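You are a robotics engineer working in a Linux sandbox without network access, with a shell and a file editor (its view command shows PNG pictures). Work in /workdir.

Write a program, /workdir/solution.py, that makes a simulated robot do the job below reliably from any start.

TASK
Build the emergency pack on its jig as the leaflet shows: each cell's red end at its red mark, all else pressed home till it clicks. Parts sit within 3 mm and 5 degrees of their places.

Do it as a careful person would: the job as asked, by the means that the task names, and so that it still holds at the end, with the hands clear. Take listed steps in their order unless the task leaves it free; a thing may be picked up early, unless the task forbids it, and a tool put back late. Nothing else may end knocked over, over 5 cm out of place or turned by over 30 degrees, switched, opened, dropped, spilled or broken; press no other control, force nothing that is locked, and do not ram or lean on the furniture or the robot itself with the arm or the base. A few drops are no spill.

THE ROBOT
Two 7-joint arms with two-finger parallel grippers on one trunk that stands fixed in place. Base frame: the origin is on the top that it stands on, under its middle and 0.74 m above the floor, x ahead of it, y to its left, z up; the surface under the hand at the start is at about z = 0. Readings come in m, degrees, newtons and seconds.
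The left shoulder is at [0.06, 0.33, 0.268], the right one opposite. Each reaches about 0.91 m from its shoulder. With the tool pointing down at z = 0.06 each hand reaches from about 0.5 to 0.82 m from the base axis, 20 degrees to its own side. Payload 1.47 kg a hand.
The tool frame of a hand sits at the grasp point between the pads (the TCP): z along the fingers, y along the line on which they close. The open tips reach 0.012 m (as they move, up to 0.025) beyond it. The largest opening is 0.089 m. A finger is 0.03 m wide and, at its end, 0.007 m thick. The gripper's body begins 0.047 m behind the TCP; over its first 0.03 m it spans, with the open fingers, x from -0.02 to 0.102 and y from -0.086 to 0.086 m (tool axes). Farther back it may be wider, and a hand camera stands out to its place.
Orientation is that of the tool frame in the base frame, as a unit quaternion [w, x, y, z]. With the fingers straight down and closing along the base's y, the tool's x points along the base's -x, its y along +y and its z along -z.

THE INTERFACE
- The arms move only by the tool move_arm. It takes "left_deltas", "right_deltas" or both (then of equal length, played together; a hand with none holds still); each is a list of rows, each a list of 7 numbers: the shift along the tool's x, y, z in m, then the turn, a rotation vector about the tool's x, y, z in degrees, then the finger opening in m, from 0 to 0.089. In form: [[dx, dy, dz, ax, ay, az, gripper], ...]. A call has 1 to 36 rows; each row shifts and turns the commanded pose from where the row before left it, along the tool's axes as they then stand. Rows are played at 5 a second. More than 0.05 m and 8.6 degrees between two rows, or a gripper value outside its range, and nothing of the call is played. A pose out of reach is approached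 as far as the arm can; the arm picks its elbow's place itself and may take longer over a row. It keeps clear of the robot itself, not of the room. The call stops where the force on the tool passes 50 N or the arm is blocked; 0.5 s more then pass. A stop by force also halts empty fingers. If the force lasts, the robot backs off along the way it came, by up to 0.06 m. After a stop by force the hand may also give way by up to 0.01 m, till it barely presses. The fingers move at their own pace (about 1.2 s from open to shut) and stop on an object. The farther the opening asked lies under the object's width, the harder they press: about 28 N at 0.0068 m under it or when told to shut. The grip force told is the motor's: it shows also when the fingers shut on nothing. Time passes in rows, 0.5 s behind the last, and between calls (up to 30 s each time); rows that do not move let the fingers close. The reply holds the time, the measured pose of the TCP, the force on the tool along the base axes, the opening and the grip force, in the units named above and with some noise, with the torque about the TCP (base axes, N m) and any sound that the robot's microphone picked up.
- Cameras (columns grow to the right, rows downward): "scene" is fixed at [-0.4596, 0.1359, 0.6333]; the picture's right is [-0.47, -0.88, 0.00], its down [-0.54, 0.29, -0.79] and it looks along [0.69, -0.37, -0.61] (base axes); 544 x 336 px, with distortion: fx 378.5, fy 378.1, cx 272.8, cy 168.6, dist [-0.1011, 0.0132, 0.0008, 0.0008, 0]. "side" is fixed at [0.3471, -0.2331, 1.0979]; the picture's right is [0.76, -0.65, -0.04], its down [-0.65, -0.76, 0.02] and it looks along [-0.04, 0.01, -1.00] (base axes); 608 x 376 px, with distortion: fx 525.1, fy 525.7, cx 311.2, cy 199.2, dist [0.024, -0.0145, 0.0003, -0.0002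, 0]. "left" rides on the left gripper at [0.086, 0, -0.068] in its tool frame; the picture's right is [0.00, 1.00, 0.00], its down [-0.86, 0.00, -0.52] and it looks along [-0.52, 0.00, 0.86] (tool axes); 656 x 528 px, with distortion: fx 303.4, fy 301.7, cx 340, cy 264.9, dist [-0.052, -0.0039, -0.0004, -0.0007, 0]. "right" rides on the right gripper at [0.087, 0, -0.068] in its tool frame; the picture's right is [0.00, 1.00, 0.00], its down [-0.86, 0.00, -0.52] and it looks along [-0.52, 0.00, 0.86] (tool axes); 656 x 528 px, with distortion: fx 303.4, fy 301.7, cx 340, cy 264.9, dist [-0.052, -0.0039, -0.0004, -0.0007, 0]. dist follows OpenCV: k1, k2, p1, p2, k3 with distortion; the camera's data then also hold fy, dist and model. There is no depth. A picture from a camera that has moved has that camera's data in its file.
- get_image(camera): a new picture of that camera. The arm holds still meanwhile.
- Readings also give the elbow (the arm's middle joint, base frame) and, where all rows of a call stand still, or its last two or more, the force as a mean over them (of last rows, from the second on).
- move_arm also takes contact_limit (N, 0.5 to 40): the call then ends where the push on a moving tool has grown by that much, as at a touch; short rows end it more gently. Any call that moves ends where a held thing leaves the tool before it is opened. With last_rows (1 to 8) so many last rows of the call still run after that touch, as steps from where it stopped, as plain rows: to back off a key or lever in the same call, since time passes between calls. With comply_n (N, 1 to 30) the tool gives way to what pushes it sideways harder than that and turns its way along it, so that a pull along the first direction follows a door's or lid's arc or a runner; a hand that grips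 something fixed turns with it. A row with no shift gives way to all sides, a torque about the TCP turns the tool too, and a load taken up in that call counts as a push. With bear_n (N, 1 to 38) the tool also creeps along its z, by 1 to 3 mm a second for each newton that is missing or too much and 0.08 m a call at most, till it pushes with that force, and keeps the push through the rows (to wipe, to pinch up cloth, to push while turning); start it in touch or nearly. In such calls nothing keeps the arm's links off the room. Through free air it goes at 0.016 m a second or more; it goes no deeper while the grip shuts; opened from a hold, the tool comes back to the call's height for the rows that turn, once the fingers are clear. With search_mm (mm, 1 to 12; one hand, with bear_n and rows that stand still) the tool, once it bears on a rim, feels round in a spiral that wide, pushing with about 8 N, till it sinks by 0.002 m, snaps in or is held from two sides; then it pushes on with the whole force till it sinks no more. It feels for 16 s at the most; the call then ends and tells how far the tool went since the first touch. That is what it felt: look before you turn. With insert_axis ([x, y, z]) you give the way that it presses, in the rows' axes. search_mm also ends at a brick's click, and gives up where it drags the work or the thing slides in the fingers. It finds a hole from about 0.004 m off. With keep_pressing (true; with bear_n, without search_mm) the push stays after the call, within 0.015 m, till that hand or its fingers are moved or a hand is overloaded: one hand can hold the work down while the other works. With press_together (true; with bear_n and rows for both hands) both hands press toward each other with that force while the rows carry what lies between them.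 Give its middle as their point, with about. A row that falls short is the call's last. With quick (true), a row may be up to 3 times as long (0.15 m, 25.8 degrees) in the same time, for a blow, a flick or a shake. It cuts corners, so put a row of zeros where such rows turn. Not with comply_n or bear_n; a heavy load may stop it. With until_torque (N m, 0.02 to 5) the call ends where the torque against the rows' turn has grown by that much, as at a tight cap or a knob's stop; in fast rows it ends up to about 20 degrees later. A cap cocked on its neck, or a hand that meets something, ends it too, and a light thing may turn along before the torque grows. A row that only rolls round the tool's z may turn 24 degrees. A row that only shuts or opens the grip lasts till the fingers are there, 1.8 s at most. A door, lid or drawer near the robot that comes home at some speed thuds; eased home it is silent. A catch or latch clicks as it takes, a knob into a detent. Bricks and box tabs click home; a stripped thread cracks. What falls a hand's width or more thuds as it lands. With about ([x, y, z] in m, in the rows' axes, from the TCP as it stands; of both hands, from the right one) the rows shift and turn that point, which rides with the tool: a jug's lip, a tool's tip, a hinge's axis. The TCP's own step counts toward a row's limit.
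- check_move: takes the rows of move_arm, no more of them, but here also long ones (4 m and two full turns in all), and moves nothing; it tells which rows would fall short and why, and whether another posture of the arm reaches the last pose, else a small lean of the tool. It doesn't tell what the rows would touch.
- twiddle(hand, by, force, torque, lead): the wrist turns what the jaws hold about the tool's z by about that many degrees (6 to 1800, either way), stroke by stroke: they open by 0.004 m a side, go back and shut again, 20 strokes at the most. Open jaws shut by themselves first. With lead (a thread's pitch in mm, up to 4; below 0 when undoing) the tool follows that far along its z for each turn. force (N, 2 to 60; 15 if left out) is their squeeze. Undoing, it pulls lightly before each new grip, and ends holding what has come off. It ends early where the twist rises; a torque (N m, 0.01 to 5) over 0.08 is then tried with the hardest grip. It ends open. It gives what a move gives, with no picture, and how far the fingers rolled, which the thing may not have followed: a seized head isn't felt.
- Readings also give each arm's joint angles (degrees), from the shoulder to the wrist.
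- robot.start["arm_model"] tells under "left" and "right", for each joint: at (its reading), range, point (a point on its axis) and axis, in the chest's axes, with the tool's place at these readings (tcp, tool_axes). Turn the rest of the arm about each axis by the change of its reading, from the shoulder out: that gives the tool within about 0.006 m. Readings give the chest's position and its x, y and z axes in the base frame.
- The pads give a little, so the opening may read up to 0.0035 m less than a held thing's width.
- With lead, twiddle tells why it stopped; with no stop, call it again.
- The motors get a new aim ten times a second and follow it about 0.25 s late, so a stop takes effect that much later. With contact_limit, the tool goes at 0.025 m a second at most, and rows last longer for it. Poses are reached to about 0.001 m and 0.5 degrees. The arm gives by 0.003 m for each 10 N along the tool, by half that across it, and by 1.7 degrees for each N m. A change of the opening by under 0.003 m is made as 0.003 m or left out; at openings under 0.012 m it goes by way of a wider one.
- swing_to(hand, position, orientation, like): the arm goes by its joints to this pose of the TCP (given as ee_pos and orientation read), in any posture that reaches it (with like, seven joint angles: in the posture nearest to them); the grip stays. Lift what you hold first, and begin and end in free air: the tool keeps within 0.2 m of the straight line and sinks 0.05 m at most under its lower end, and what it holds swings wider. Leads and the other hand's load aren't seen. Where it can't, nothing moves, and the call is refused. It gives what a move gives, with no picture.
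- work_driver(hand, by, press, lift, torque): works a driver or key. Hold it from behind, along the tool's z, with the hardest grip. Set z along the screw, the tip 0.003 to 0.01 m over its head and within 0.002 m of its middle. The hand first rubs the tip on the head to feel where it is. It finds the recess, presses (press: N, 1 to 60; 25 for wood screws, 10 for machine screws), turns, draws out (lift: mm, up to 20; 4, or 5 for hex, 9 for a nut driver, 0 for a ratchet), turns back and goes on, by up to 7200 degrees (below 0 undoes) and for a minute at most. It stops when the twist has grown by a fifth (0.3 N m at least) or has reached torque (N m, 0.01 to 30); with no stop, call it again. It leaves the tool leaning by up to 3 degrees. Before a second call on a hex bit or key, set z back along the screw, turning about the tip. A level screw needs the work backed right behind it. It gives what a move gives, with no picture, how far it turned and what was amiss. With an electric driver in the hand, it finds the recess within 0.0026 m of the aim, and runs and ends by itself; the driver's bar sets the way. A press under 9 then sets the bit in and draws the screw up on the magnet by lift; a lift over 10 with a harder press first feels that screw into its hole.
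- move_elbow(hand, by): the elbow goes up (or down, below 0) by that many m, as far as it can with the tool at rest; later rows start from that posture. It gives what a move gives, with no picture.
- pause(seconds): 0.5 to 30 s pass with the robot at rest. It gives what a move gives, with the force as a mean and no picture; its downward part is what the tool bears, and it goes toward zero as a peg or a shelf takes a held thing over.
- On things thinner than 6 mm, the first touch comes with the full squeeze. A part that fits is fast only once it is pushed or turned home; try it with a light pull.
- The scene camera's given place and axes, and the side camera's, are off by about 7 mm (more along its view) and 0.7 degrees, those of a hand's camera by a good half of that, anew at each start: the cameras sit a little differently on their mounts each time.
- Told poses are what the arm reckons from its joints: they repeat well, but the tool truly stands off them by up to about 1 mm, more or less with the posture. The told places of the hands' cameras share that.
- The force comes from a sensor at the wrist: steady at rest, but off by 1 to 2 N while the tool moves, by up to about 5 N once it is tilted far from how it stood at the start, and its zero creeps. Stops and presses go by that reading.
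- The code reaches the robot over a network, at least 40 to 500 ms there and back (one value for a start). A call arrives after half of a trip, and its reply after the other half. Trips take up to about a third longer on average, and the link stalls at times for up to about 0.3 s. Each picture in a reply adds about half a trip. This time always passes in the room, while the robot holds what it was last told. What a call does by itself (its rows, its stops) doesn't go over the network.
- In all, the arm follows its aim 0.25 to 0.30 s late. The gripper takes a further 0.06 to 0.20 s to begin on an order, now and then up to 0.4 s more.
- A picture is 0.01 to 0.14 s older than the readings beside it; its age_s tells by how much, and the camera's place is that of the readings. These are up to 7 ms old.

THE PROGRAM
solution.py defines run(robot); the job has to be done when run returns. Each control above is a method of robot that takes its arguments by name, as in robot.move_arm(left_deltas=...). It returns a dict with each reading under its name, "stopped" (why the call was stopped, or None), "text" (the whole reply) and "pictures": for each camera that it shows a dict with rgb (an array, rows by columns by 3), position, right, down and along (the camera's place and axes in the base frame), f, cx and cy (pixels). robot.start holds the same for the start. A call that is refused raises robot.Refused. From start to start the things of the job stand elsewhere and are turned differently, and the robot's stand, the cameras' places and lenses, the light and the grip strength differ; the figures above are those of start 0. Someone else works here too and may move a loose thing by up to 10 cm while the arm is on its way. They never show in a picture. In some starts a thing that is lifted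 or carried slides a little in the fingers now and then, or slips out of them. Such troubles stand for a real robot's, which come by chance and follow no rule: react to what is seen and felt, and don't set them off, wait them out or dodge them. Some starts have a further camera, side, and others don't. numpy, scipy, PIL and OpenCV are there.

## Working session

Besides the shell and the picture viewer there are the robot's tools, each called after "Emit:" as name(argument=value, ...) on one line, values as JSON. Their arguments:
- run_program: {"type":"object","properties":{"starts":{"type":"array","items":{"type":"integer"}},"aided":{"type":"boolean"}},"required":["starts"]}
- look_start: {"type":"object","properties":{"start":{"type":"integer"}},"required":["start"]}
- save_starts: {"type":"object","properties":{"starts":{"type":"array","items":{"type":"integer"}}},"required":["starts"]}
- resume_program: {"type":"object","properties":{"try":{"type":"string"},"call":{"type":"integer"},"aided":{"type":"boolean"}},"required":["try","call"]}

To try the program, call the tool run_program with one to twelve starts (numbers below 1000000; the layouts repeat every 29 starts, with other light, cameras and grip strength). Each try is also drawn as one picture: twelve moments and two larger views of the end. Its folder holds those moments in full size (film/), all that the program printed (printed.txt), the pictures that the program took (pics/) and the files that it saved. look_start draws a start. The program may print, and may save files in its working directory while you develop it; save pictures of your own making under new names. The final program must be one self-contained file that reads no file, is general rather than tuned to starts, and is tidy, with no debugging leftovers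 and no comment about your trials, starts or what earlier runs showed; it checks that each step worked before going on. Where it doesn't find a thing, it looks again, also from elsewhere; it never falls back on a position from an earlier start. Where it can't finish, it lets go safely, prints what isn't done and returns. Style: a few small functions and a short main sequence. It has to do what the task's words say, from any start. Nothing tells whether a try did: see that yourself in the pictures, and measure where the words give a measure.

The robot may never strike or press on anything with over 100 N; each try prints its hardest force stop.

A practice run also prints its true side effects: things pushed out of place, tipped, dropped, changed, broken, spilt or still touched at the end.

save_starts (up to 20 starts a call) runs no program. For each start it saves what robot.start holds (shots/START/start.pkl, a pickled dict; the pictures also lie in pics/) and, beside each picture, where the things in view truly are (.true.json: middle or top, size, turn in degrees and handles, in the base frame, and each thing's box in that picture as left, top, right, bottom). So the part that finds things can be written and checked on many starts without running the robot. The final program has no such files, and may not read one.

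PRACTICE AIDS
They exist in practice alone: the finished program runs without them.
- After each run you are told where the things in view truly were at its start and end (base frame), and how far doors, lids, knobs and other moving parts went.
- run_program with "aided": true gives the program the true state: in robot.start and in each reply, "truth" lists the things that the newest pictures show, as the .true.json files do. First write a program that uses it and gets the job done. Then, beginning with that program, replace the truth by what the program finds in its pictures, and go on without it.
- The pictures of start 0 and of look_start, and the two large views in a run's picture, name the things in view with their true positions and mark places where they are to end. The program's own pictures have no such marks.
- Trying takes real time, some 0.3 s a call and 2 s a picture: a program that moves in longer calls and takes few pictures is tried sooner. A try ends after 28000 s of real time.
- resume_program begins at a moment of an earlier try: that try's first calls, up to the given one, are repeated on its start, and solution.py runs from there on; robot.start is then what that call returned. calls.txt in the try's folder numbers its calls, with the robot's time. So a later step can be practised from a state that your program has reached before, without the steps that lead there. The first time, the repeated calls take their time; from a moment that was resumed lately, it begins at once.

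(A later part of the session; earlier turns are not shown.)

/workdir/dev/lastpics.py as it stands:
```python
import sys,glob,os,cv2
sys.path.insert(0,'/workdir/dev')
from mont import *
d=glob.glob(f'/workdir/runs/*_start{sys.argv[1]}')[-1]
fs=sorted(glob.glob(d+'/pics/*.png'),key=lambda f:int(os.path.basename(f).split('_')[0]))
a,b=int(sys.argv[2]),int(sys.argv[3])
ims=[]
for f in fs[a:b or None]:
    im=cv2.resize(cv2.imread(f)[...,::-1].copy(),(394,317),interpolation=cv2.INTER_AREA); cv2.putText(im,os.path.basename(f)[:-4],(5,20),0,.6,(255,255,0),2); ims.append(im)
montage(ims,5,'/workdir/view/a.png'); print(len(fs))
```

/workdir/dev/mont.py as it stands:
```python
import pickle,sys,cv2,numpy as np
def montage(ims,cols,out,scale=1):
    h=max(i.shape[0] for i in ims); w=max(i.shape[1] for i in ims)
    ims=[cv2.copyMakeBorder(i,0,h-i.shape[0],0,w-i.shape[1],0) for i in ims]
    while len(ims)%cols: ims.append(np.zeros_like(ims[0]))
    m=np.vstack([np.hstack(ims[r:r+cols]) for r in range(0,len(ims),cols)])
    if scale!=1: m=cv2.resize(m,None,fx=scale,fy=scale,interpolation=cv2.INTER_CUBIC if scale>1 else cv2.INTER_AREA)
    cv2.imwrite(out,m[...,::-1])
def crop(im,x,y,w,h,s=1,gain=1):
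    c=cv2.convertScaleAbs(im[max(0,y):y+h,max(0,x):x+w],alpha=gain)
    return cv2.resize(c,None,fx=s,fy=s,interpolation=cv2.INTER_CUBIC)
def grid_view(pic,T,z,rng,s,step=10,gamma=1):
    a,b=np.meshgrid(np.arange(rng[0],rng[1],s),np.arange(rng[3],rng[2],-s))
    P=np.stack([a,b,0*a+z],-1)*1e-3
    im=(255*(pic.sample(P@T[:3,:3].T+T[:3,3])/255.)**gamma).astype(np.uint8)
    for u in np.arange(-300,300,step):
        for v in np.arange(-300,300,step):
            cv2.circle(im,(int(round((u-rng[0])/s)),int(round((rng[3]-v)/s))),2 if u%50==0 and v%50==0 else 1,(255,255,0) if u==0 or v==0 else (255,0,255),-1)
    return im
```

View /workdir/view/a.png

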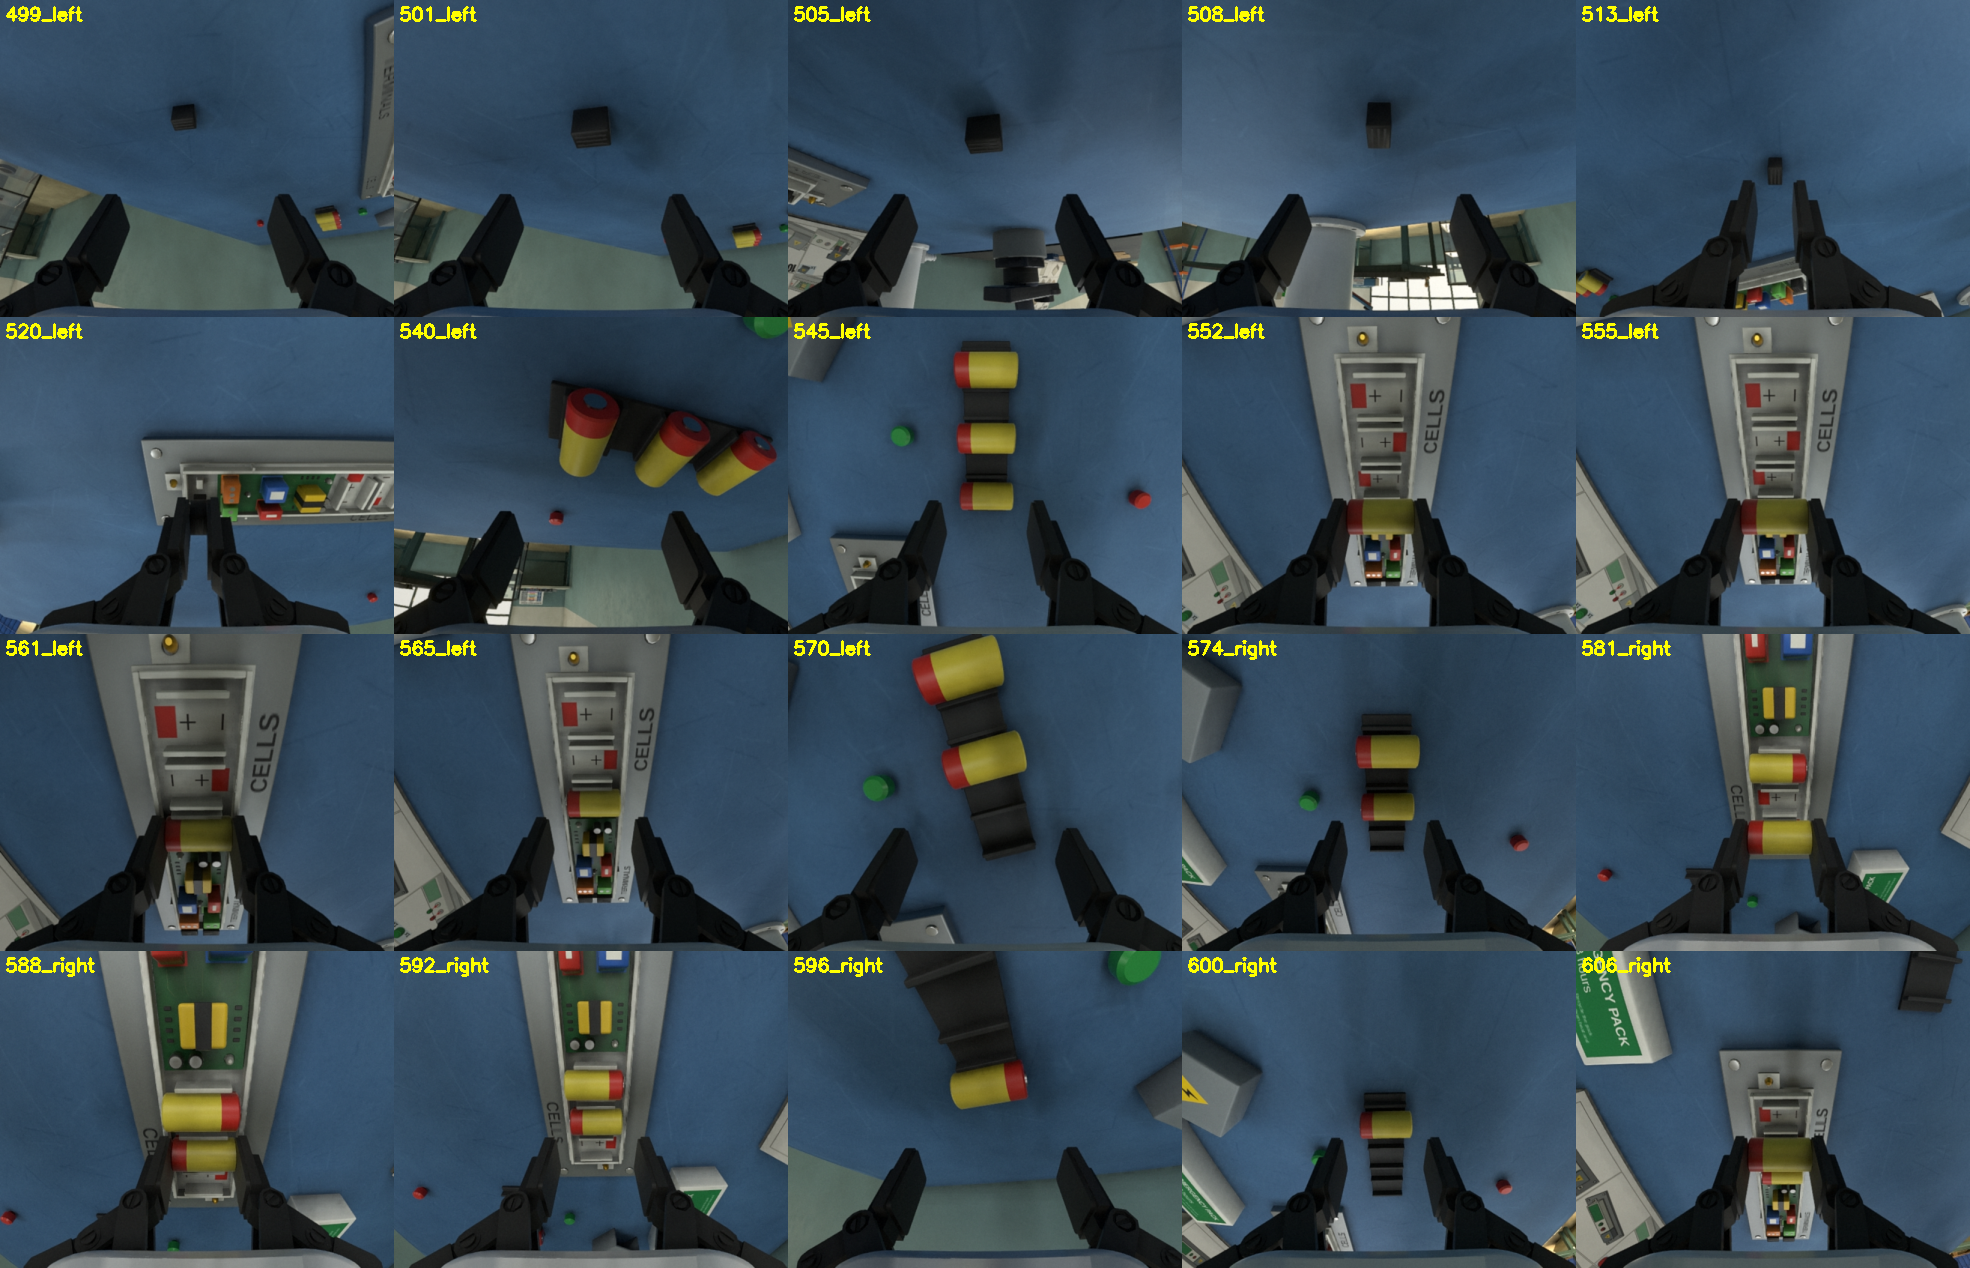

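Emit:
run_program(starts=[232,233,234,235,236,237,238])

```text
start 232: the program ran to its end; ended at 1466 s after 856 calls; force stops 0; side effects: none; picture: runs/062_start232/film.png
truly, at the start (base frame, m): white pack case middle [0.169, -0.284, 0.008], turned -46.0 degrees; charger board middle [0.075, 0.118, 0.01], turned 161.0 degrees; yellow cell middle [0.409, -0.403, 0.015], turned -41.0 degrees; yellow cell middle [0.446, -0.435, 0.015], turned -41.0 degrees; yellow cell middle [0.482, -0.466, 0.015], turned -41.0 degrees; blue relay middle [0.221, -0.012, 0.009], turned 63.0 degrees; red fuse middle [0.251, -0.249, 0.006], turned 12.0 degrees; orange mains terminal middle [0.376, -0.135, 0.007], turned -110.0 degrees; green lamp terminal middle [0.1, -0.075, 0.007], turned 166.0 degrees; cord grip middle [0.225, 0.069, 0.006], turned -20.0 degrees; cord grip middle [0.152, -0.149, 0.006], turned -43.0 degrees; long pack lid middle [0.392, -0.512, 0.015], turned -51.0 degrees; grey terminal cover middle [0.6, -0.438, 0.015], turned 86.0 degrees; red test button middle [0.554, -0.366, 0.007], turned -3.0 degrees; green charge lens middle [0.623, -0.261, 0.007], turned -151.0 degrees; emergency pack leaflet middle [0.495, 0.058, 0.133], turned -44.0 degrees
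truly, at the end (base frame, m): white pack case middle [0.322, -0.183, 0.018], turned -41.0 degrees; charger board middle [0.29, -0.155, 0.026], turned -41.0 degrees; yellow cell middle [0.399, -0.249, 0.026], turned -41.0 degrees; yellow cell middle [0.348, -0.205, 0.025], turned 139.0 degrees; yellow cell middle [0.373, -0.228, 0.025], turned 139.0 degrees; blue relay middle [0.293, -0.144, 0.027], turned -41.0 degrees; red fuse middle [0.278, -0.162, 0.026], turned 139.0 degrees; orange mains terminal middle [0.265, -0.119, 0.026], turned -41.0 degrees; cord grip middle [0.23, -0.119, 0.023], turned 139.0 degrees; cord grip middle [0.246, -0.101, 0.023], turned 139.0 degrees; long pack lid middle [0.346, -0.204, 0.029], turned -41.0 degrees; grey terminal cover middle [0.248, -0.119, 0.029], turned -41.0 degrees; red test button middle [0.554, -0.366, 0.007], turned -3.0 degrees; green charge lens middle [0.132, -0.314, 0.008], turned -3.0 degrees; emergency pack leaflet middle [0.495, 0.058, 0.133], turned -44.0 degrees
Trying again: the case slipped out of the fingers.
Trying again: the cell slipped out of the fingers.
Trying again: the cover slipped out of the fingers.
Trying again: the cover slipped out of the fingers.
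Trying again: no way was found to take the lens.
Trying again: no way was found to take the lens.
Trying again: no way was found to take the lens.
Trying again: no way was found to take the lens.
Trying again: no way was found to take the lens.
Trying again: no way was found to take the lens.
Trying again: no way was found to take the lens.
Trying again: no way was found to take the lens.
Trying again: no way was found to take the lens.
Trying again: no way was found to take the lens.
Trying again: no way was found to take the lens.
Trying again: no way was found to take the lens.
Trying again: no way was found to take the lens.
Trying again: no way was found to take the lens.
Trying again: no way was found to take the lens.
Trying again: no way was found to take the lens.
Stopped: the lens could not be fitted. Not fitted: lens, button

start 233: the program ran to its end; ended at 1025 s after 617 calls; force stops 0; side effects: none; picture: runs/062_start233/film.png
truly, at the start (base frame, m): white pack case middle [0.216, -0.002, 0.008], turned -87.0 degrees; charger board middle [0.492, 0.316, 0.01], turned 175.0 degrees; yellow cell middle [0.211, -0.189, 0.015], turned -88.0 degrees; yellow cell middle [0.212, -0.237, 0.015], turned -88.0 degrees; yellow cell middle [0.213, -0.285, 0.015], turned -88.0 degrees; blue relay middle [0.092, -0.018, 0.009], turned 75.0 degrees; red fuse middle [0.295, 0.448, 0.006], turned -99.0 degrees; orange mains terminal middle [0.424, 0.16, 0.007], turned 138.0 degrees; green lamp terminal middle [0.39, 0.236, 0.007], turned 140.0 degrees; cord grip middle [0.153, 0.02, 0.006], turned 38.0 degrees; cord grip middle [0.271, 0.364, 0.006], turned -113.0 degrees; long pack lid middle [0.386, -0.256, 0.015], turned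 84.0 degrees; grey terminal cover middle [0.286, -0.361, 0.015], turned -109.0 degrees; red test button middle [0.425, -0.053, 0.007], turned 97.0 degrees; green charge lens middle [0.436, 0.014, 0.007], turned -84.0 degrees; emergency pack leaflet middle [0.617, 0.02, 0.133], turned -90.0 degrees
truly, at the end (base frame, m): white pack case middle [0.314, 0.023, 0.018], turned -88.0 degrees; charger board middle [0.313, 0.066, 0.026], turned -88.0 degrees; yellow cell middle [0.315, -0.01, 0.026], turned -88.0 degrees; yellow cell middle [0.317, -0.079, 0.026], turned -88.0 degrees; yellow cell middle [0.316, -0.045, 0.026], turned 92.0 degrees; blue relay middle [0.323, 0.071, 0.027], turned -88.0 degrees; red fuse middle [0.3, 0.071, 0.026], turned 92.0 degrees; orange mains terminal middle [0.323, 0.108, 0.026], turned 92.0 degrees; green lamp terminal middle [0.3, 0.108, 0.026], turned 92.0 degrees; cord grip middle [0.322, 0.135, 0.023], turned -89.0 degrees; cord grip middle [0.299, 0.134, 0.023], turned -88.0 degrees; long pack lid middle [0.315, -0.008, 0.029], turned -88.0 degrees; grey terminal cover middle [0.311, 0.121, 0.029], turned -88.0 degrees; red test button middle [0.313, 0.062, 0.047], turned 64.0 degrees; green charge lens middle [0.314, 0.027, 0.048], turned -130.0 degrees
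The pack is built.

start 234: the program ran to its end; ended at 1382 s after 731 calls; force stops 0; side effects: none; picture: runs/062_start234/film.png
truly, at the start (base frame, m): white pack case middle [0.234, -0.048, 0.008], turned -89.0 degrees; charger board middle [0.361, 0.196, 0.01], turned -106.0 degrees; yellow cell middle [0.239, -0.258, 0.015], turned -89.0 degrees; yellow cell middle [0.241, -0.306, 0.015], turned -89.0 degrees; yellow cell middle [0.242, -0.354, 0.015], turned -89.0 degrees; blue relay middle [0.439, 0.244, 0.009], turned 23.0 degrees; red fuse middle [0.082, 0.047, 0.006], turned 1.0 degrees; orange mains terminal middle [0.143, -0.023, 0.007], turned -54.0 degrees; green lamp terminal middle [0.058, 0.144, 0.007], turned -58.0 degrees; cord grip middle [0.434, 0.067, 0.006], turned -2.0 degrees; cord grip middle [0.157, 0.307, 0.006], turned 159.0 degrees; long pack lid middle [0.323, -0.491, 0.015], turned 92.0 degrees; grey terminal cover middle [0.106, -0.123, 0.015], turned -73.0 degrees; red test button middle [0.44, -0.119, 0.007], turned 37.0 degrees; green charge lens middle [0.322, -0.368, 0.007], turned 48.0 degrees; emergency pack leaflet middle [0.638, -0.048, 0.133], turned -90.0 degrees
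truly, at the end (base frame, m): white pack case middle [0.344, -0.046, 0.018], turned -89.0 degrees; charger board middle [0.342, -0.003, 0.026], turned -89.0 degrees; yellow cell middle [0.348, -0.148, 0.025], turned -89.0 degrees; yellow cell middle [0.346, -0.113, 0.026], turned 92.0 degrees; yellow cell middle [0.345, -0.079, 0.026], turned -89.0 degrees; blue relay middle [0.353, 0.002, 0.027], turned -89.0 degrees; red fuse middle [0.329, 0.001, 0.026], turned 90.0 degrees; orange mains terminal middle [0.352, 0.039, 0.026], turned 91.0 degrees; green lamp terminal middle [0.33, 0.038, 0.026], turned -89.0 degrees; cord grip middle [0.329, 0.065, 0.023], turned 91.0 degrees; cord grip middle [0.353, 0.066, 0.023], turned -89.0 degrees; long pack lid middle [0.344, -0.077, 0.029], turned -89.0 degrees; grey terminal cover middle [0.341, 0.052, 0.029], turned -88.0 degrees; red test button middle [0.343, -0.007, 0.047], turned 6.0 degrees; green charge lens middle [0.344, -0.042, 0.047], turned 118.0 degrees
Trying again: the cover is not in the fingers as it should be.
The pack is built.

start 235: the program ran to its end; ended at 1291 s after 716 calls; force stops 0; side effects: none; picture: runs/062_start235/film.png
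truly, at the start (base frame, m): white pack case middle [0.177, 0.117, 0.008], turned 69.0 degrees; charger board middle [0.416, 0.45, 0.01], turned 7.0 degrees; yellow cell middle [0.238, -0.056, 0.015], turned -86.0 degrees; yellow cell middle [0.241, -0.104, 0.015], turned -86.0 degrees; yellow cell middle [0.244, -0.152, 0.015], turned -86.0 degrees; blue relay middle [0.404, 0.118, 0.009], turned 93.0 degrees; red fuse middle [0.369, 0.564, 0.006], turned 70.0 degrees; orange mains terminal middle [0.293, 0.372, 0.007], turned -55.0 degrees; green lamp terminal middle [0.055, 0.22, 0.007], turned 22.0 degrees; cord grip middle [0.178, 0.359, 0.006], turned -149.0 degrees; cord grip middle [0.398, 0.252, 0.006], turned -166.0 degrees; long pack lid middle [0.485, -0.169, 0.015], turned 13.0 degrees; grey terminal cover middle [0.113, -0.159, 0.015], turned 179.0 degrees; red test button middle [0.361, -0.033, 0.007], turned -64.0 degrees; green charge lens middle [0.46, 0.212, 0.007], turned -24.0 degrees; emergency pack leaflet middle [0.624, 0.2, 0.133], turned -85.0 degrees
truly, at the end (base frame, m): white pack case middle [0.332, 0.162, 0.018], turned -86.0 degrees; charger board middle [0.329, 0.204, 0.026], turned -86.0 degrees; yellow cell middle [0.341, 0.06, 0.025], turned -86.0 degrees; yellow cell middle [0.336, 0.128, 0.025], turned -86.0 degrees; yellow cell middle [0.337, 0.094, 0.026], turned 94.0 degrees; red fuse middle [0.316, 0.208, 0.026], turned 92.0 degrees; orange mains terminal middle [0.338, 0.246, 0.026], turned -86.0 degrees; green lamp terminal middle [0.315, 0.245, 0.026], turned -86.0 degrees; cord grip middle [0.336, 0.273, 0.023], turned 94.0 degrees; long pack lid middle [0.334, 0.13, 0.029], turned -86.0 degrees; grey terminal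 cover middle [0.326, 0.259, 0.029], turned -86.0 degrees; red test button middle [0.33, 0.2, 0.047], turned 82.0 degrees; green charge lens middle [0.332, 0.165, 0.047], turned -141.0 degrees
The pack is built.

start 236: the program ran to its end; ended at 1316 s after 725 calls; force stops 1, the hardest at 50 N; side effects: none; picture: runs/062_start236/film.png
truly, at the start (base frame, m): white pack case middle [0.162, 0.033, 0.008], turned 77.0 degrees; charger board middle [0.328, 0.341, 0.01], turned 97.0 degrees; yellow cell middle [0.259, -0.146, 0.015], turned -83.0 degrees; yellow cell middle [0.265, -0.194, 0.015], turned -83.0 degrees; yellow cell middle [0.271, -0.242, 0.015], turned -83.0 degrees; blue relay middle [0.168, 0.285, 0.009], turned -170.0 degrees; red fuse middle [0.216, 0.349, 0.006], turned -163.0 degrees; orange mains terminal middle [0.463, 0.184, 0.007], turned -84.0 degrees; green lamp terminal middle [0.473, -0.002, 0.007], turned 145.0 degrees; cord grip middle [0.368, 0.479, 0.006], turned -179.0 degrees; cord grip middle [0.206, 0.21, 0.006], turned 113.0 degrees; long pack lid middle [0.493, -0.309, 0.015], turned 110.0 degrees; grey terminal cover middle [0.319, -0.35, 0.015], turned -34.0 degrees; red test button middle [0.44, -0.146, 0.007], turned -101.0 degrees; green charge lens middle [0.406, -0.179, 0.007], turned -109.0 degrees; emergency pack leaflet middle [0.647, 0.03, 0.133], turned -77.0 degrees
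truly, at the end (base frame, m): white pack case middle [0.343, 0.075, 0.018], turned -83.0 degrees; charger board middle [0.338, 0.117, 0.026], turned -83.0 degrees; yellow cell middle [0.348, 0.042, 0.026], turned -83.0 degrees; yellow cell middle [0.352, 0.007, 0.025], turned 97.0 degrees; yellow cell middle [0.356, -0.026, 0.025], turned 97.0 degrees; blue relay middle [0.348, 0.123, 0.027], turned 96.0 degrees; red fuse middle [0.325, 0.12, 0.026], turned 97.0 degrees; orange mains terminal middle [0.344, 0.16, 0.026], turned 97.0 degrees; green lamp terminal middle [0.322, 0.157, 0.026], turned -84.0 degrees; cord grip middle [0.342, 0.186, 0.023], turned 97.0 degrees; cord grip middle [0.319, 0.184, 0.023], turned -83.0 degrees; long pack lid middle [0.347, 0.043, 0.029], turned -83.0 degrees; grey terminal cover middle [0.332, 0.172, 0.029], turned -84.0 degrees; red test button middle [0.339, 0.113, 0.047], turned -5.0 degrees; green charge lens middle [0.343, 0.078, 0.048], turned -17.0 degrees
Trying again: the cell slipped out of the fingers.
The pack is built.

start 237: the program ran to its end; ended at 1020 s after 640 calls; force stops 0; side effects: none; picture: runs/062_start237/film.png
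truly, at the start (base frame, m): white pack case middle [0.189, 0.111, 0.008], turned -106.0 degrees; charger board middle [0.416, 0.473, 0.01], turned 70.0 degrees; yellow cell middle [0.209, -0.113, 0.015], turned -93.0 degrees; yellow cell middle [0.207, -0.161, 0.015], turned -93.0 degrees; yellow cell middle [0.204, -0.209, 0.015], turned -93.0 degrees; blue relay middle [0.193, 0.475, 0.009], turned 123.0 degrees; red fuse middle [0.175, 0.421, 0.006], turned 153.0 degrees; orange mains terminal middle [0.254, 0.41, 0.007], turned -36.0 degrees; green lamp terminal middle [0.478, 0.087, 0.007], turned -170.0 degrees; cord grip middle [0.451, 0.355, 0.006], turned 161.0 degrees; cord grip middle [0.401, 0.322, 0.006], turned 131.0 degrees; long pack lid middle [0.481, -0.241, 0.015], turned -82.0 degrees; grey terminal cover middle [0.258, -0.326, 0.015], turned -27.0 degrees; red test button middle [0.405, 0.074, 0.007], turned -110.0 degrees; green charge lens middle [0.412, -0.067, 0.007], turned -102.0 degrees; emergency pack leaflet middle [0.609, 0.092, 0.133], turned -93.0 degrees
truly, at the end (base frame, m): white pack case middle [0.33, 0.091, 0.018], turned -93.0 degrees; charger board middle [0.332, 0.133, 0.026], turned -93.0 degrees; yellow cell middle [0.326, -0.011, 0.025], turned -93.0 degrees; yellow cell middle [0.326, 0.023, 0.025], turned 87.0 degrees; yellow cell middle [0.328, 0.057, 0.026], turned -93.0 degrees; blue relay middle [0.343, 0.138, 0.028], turned 87.0 degrees; red fuse middle [0.319, 0.139, 0.026], turned 87.0 degrees; orange mains terminal middle [0.345, 0.175, 0.026], turned 87.0 degrees; green lamp terminal middle [0.323, 0.176, 0.026], turned 87.0 degrees; cord grip middle [0.324, 0.203, 0.023], turned 87.0 degrees;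 cord grip middle [0.347, 0.201, 0.023], turned 87.0 degrees; long pack lid middle [0.328, 0.059, 0.029], turned -93.0 degrees; grey terminal cover middle [0.335, 0.189, 0.029], turned -93.0 degrees; red test button middle [0.332, 0.129, 0.047], turned 145.0 degrees; green charge lens middle [0.33, 0.094, 0.048], turned -75.0 degrees
Trying again: the board is no longer where it was seen.
The pack is built.

start 238: the program ran to its end; ended at 1118 s after 642 calls; force stops 1, the hardest at 50 N; side effects: none; picture: runs/062_start238/film.png
truly, at the start (base frame, m): white pack case middle [0.091, 0.163, 0.008], turned -179.0 degrees; charger board middle [0.391, 0.428, 0.01], turned 109.0 degrees; yellow cell middle [0.239, -0.167, 0.015], turned -87.0 degrees; yellow cell middle [0.242, -0.215, 0.015], turned -87.0 degrees; yellow cell middle [0.245, -0.263, 0.015], turned -87.0 degrees; blue relay middle [0.139, 0.429, 0.009], turned -168.0 degrees; red fuse middle [0.424, 0.135, 0.006], turned -21.0 degrees; orange mains terminal middle [0.274, 0.248, 0.007], turned -63.0 degrees; green lamp terminal middle [0.073, 0.226, 0.007], turned -64.0 degrees; cord grip middle [0.408, 0.258, 0.006], turned -126.0 degrees; cord grip middle [0.401, 0.304, 0.006], turned 105.0 degrees; long pack lid middle [0.37, -0.253, 0.015], turned -105.0 degrees; grey terminal cover middle [0.498, -0.271, 0.015], turned 132.0 degrees; red test button middle [0.169, -0.089, 0.007], turned -118.0 degrees; green charge lens middle [0.441, -0.099, 0.007], turned -82.0 degrees; emergency pack leaflet middle [0.611, 0.071, 0.133], turned -98.0 degrees
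truly, at the end (base frame, m): white pack case middle [0.336, 0.049, 0.018], turned -87.0 degrees; charger board middle [0.333, 0.091, 0.026], turned -87.0 degrees; yellow cell middle [0.343, -0.054, 0.025], turned -87.0 degrees; yellow cell middle [0.339, 0.014, 0.025], turned -87.0 degrees; yellow cell middle [0.339, -0.019, 0.025], turned 93.0 degrees; blue relay middle [0.344, 0.096, 0.027], turned 93.0 degrees; red fuse middle [0.32, 0.095, 0.026], turned -86.0 degrees; orange mains terminal middle [0.342, 0.133, 0.026], turned -86.0 degrees; cord grip middle [0.318, 0.159, 0.023], turned 93.0 degrees; cord grip middle [0.342, 0.16, 0.023], turned 93.0 degrees; long pack lid middle [0.338, 0.017, 0.029], turned -87.0 degrees; grey terminal cover middle [0.331, 0.146, 0.029], turned -86.0 degrees; red test button middle [0.334, 0.087, 0.048], turned -133.0 degrees; green charge lens middle [0.336, 0.052, 0.048], turned -139.0 degrees
The pack is built.
```

```bash
cd /workdir; ls runs/062_start232/pics/*.png | wc -l; python3 dev/lastpics.py 232 -80 -50
```

```text
174
174
```

View /workdir/view/a.png

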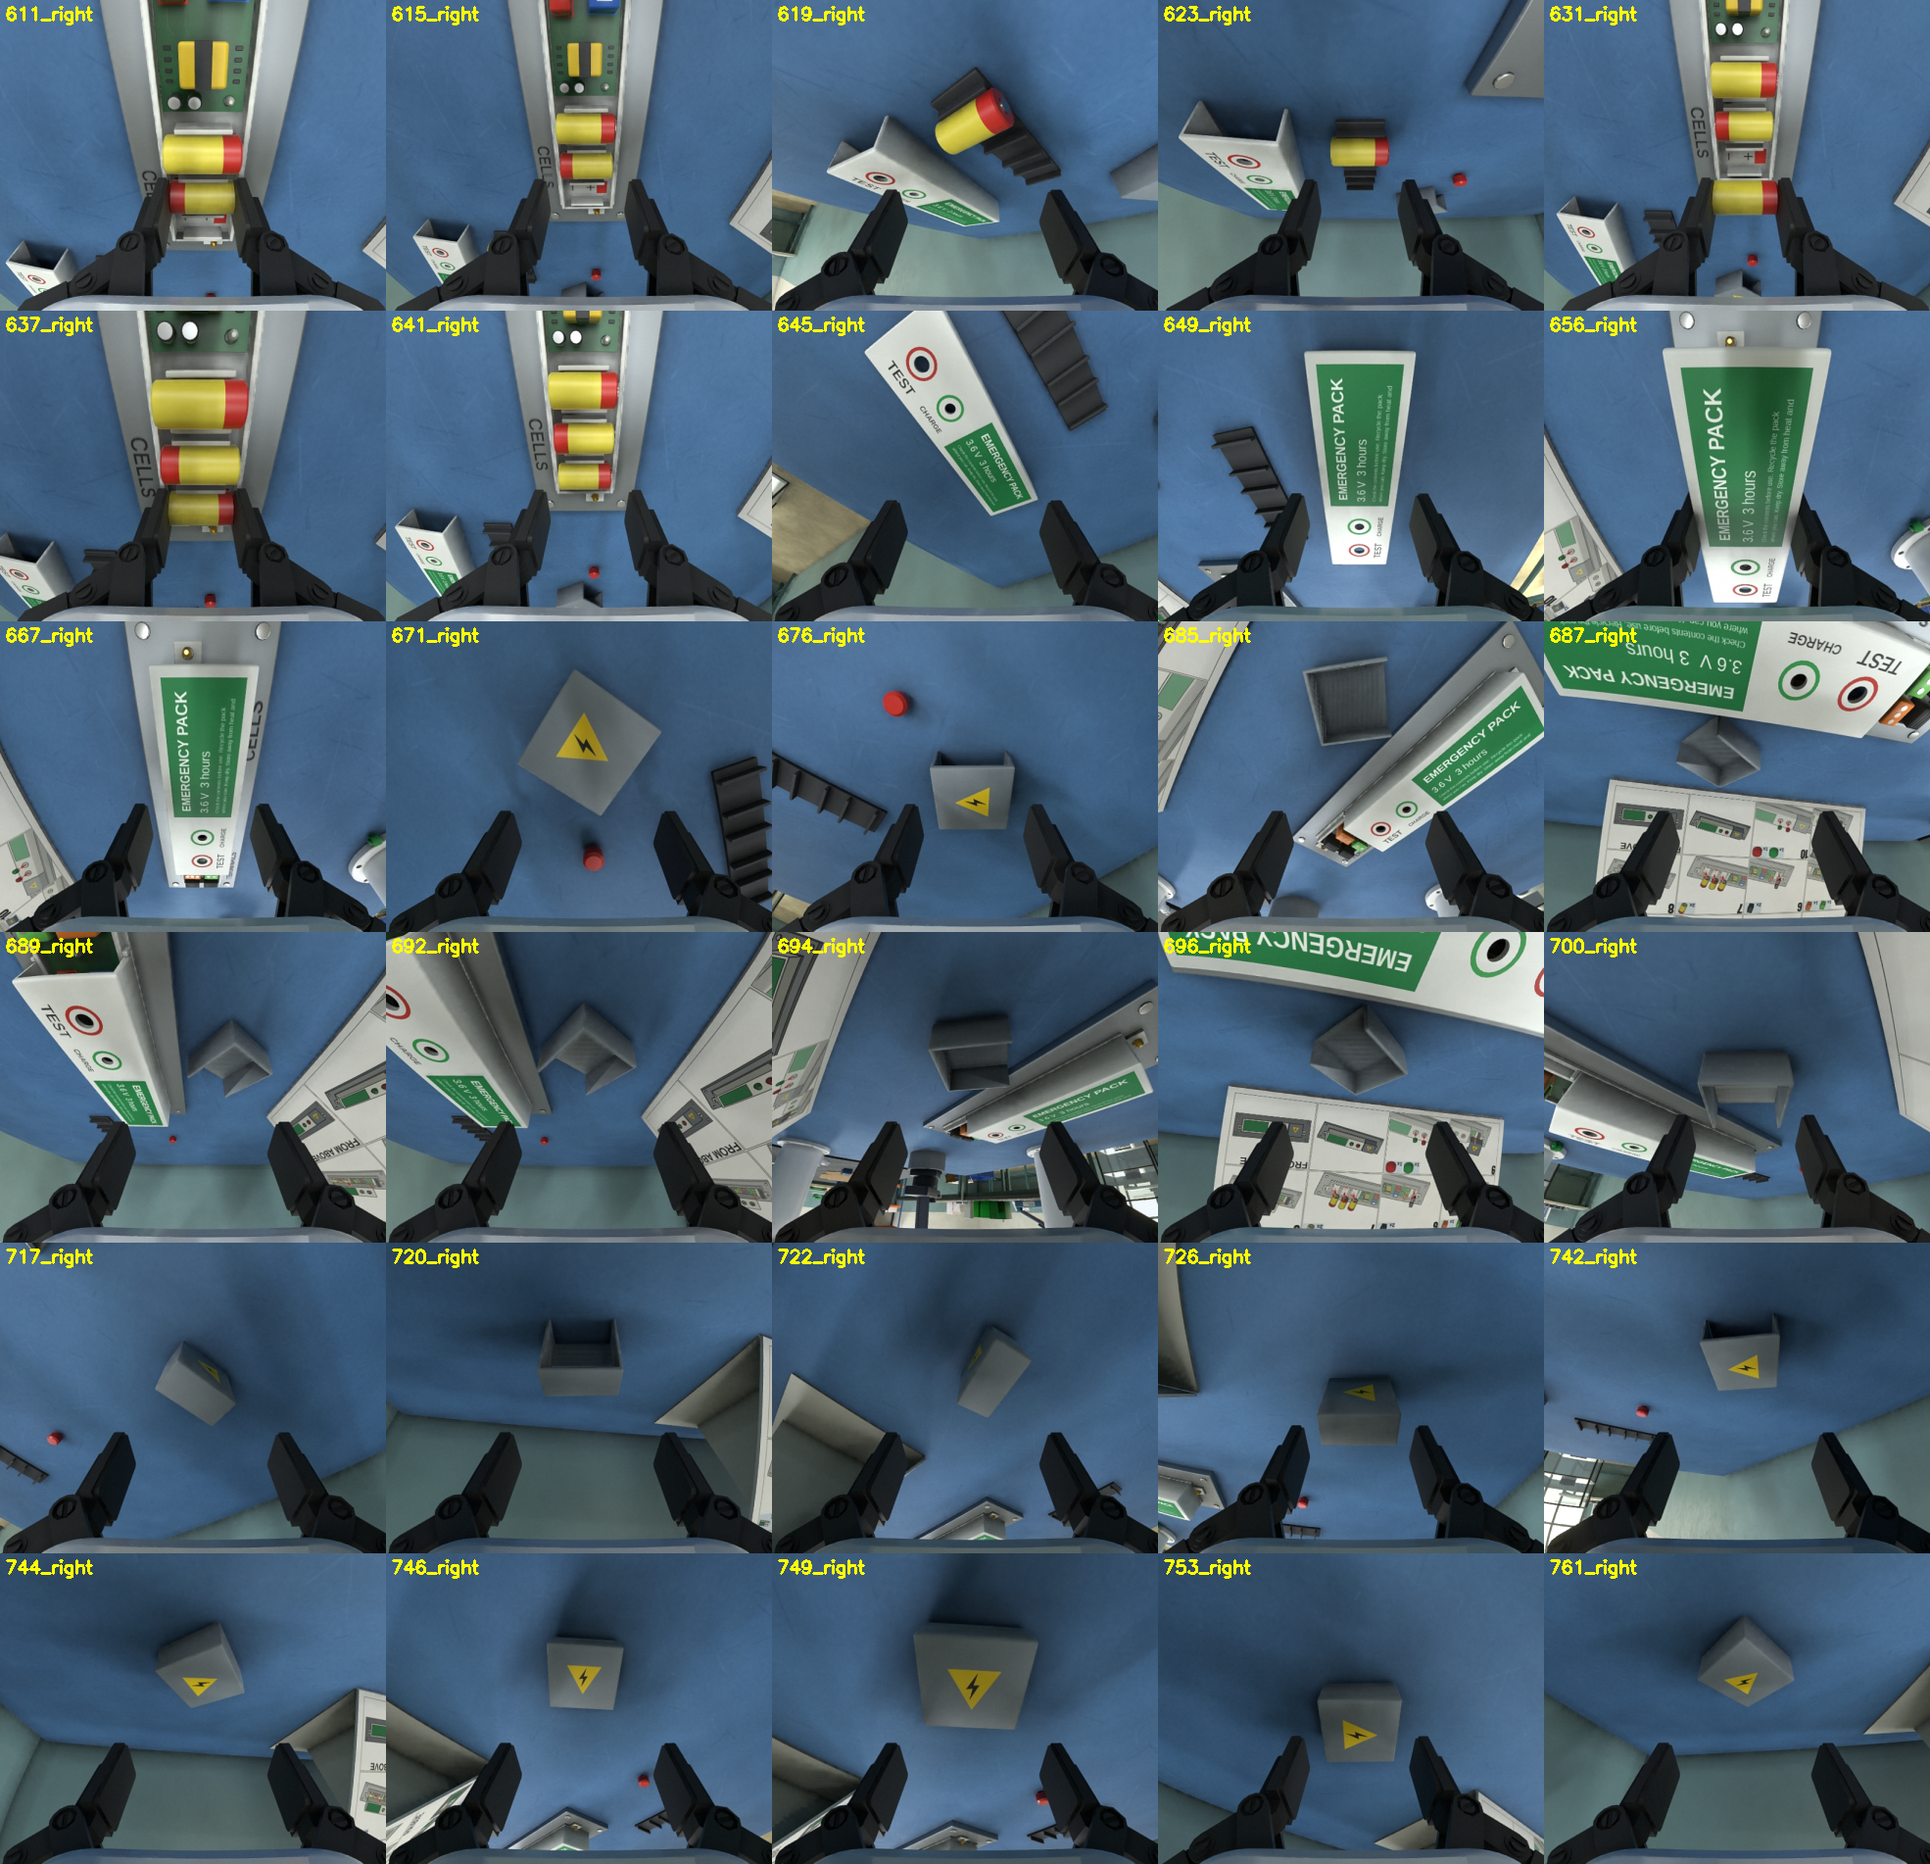

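View /workdir/runs/062_start232/film.png

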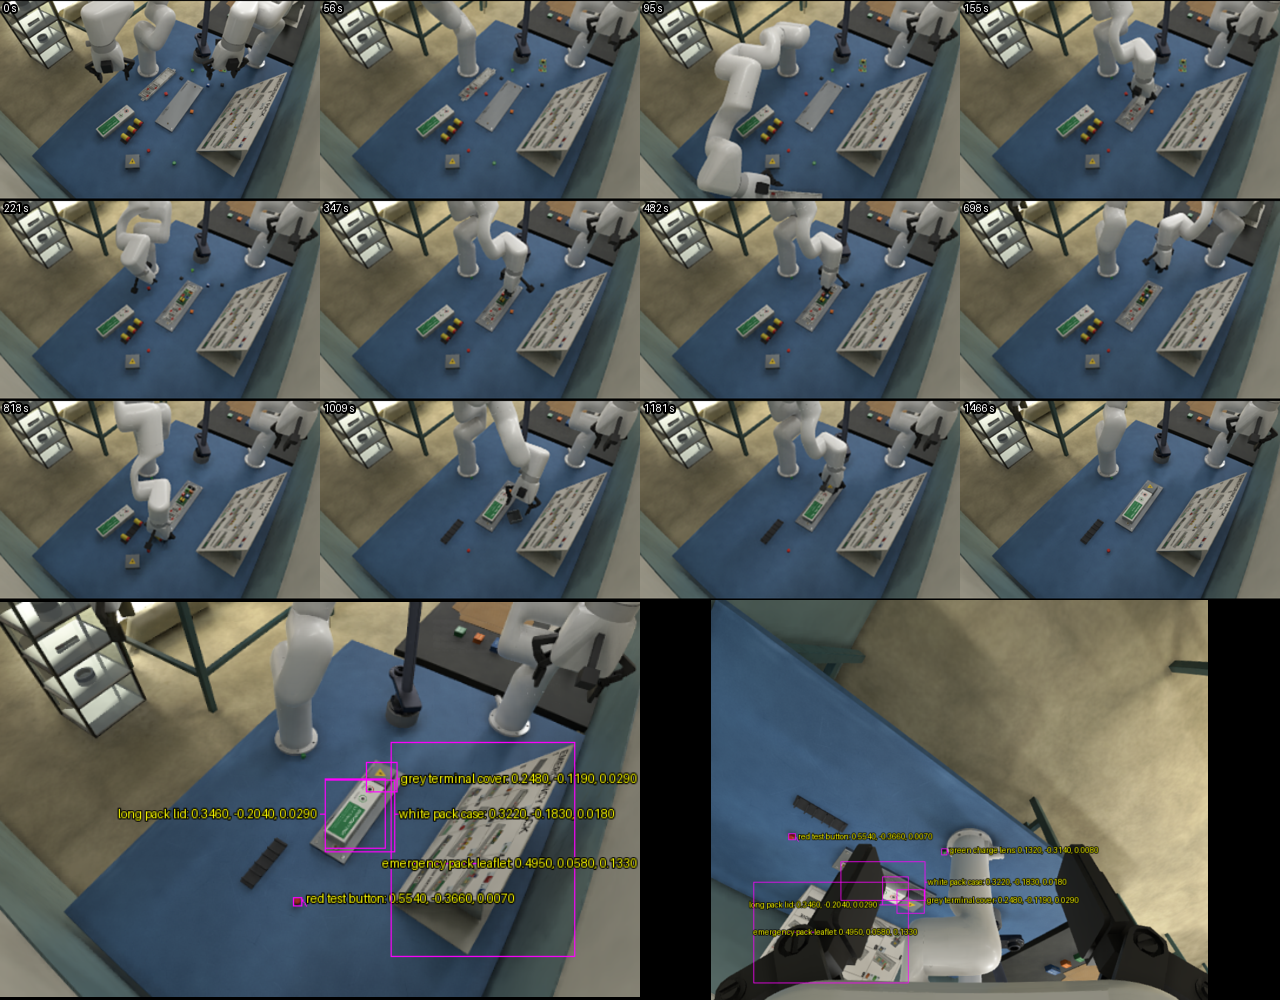

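```bash
cd /workdir && python3 dev/lastpics.py 232 14 34 && cp view/a.png view/b.png && python3 dev/lastpics.py 232 -38 -28; sed -n 30,75p runs/062_start232/calls.txt | cut -c1-170
```

```text
174
174
30 56.1 s swing_to
31 57.8 s swing_to
32 59.2 s swing_to
33 59.2 s get_image
34 63.0 s swing_to
35 65.0 s swing_to
36 67.0 s swing_to
37 67.0 s get_image
38 70.9 s swing_to
39 71.0 s get_image
40 73.2 s move_arm
41 74.8 s swing_to
42 74.9 s get_image
43 76.1 s move_arm
44 78.1 s move_arm
45 80.0 s move_arm
46 81.3 s move_arm
47 82.4 s swing_to
48 86.2 s swing_to
49 88.6 s move_arm
50 91.0 s move_arm
51 92.2 s move_arm
52 93.4 s move_arm
53 95.3 s move_arm
54 97.0 s move_arm
55 98.0 s swing_to
56 98.1 s get_image
57 100.2 s move_arm
58 101.5 s swing_to
59 101.6 s get_image
60 102.6 s move_arm
61 104.6 s move_arm
62 106.5 s move_arm
63 107.7 s move_arm
64 110.5 s swing_to
65 112.6 s move_arm
66 114.4 s swing_to
67 114.4 s get_image
68 118.1 s swing_to
69 118.1 s get_image
70 120.7 s swing_to
71 120.7 s get_image
72 125.8 s swing_to
73 125.9 s get_image
74 128.8 s move_arm
75 130.3 s swing_to
```

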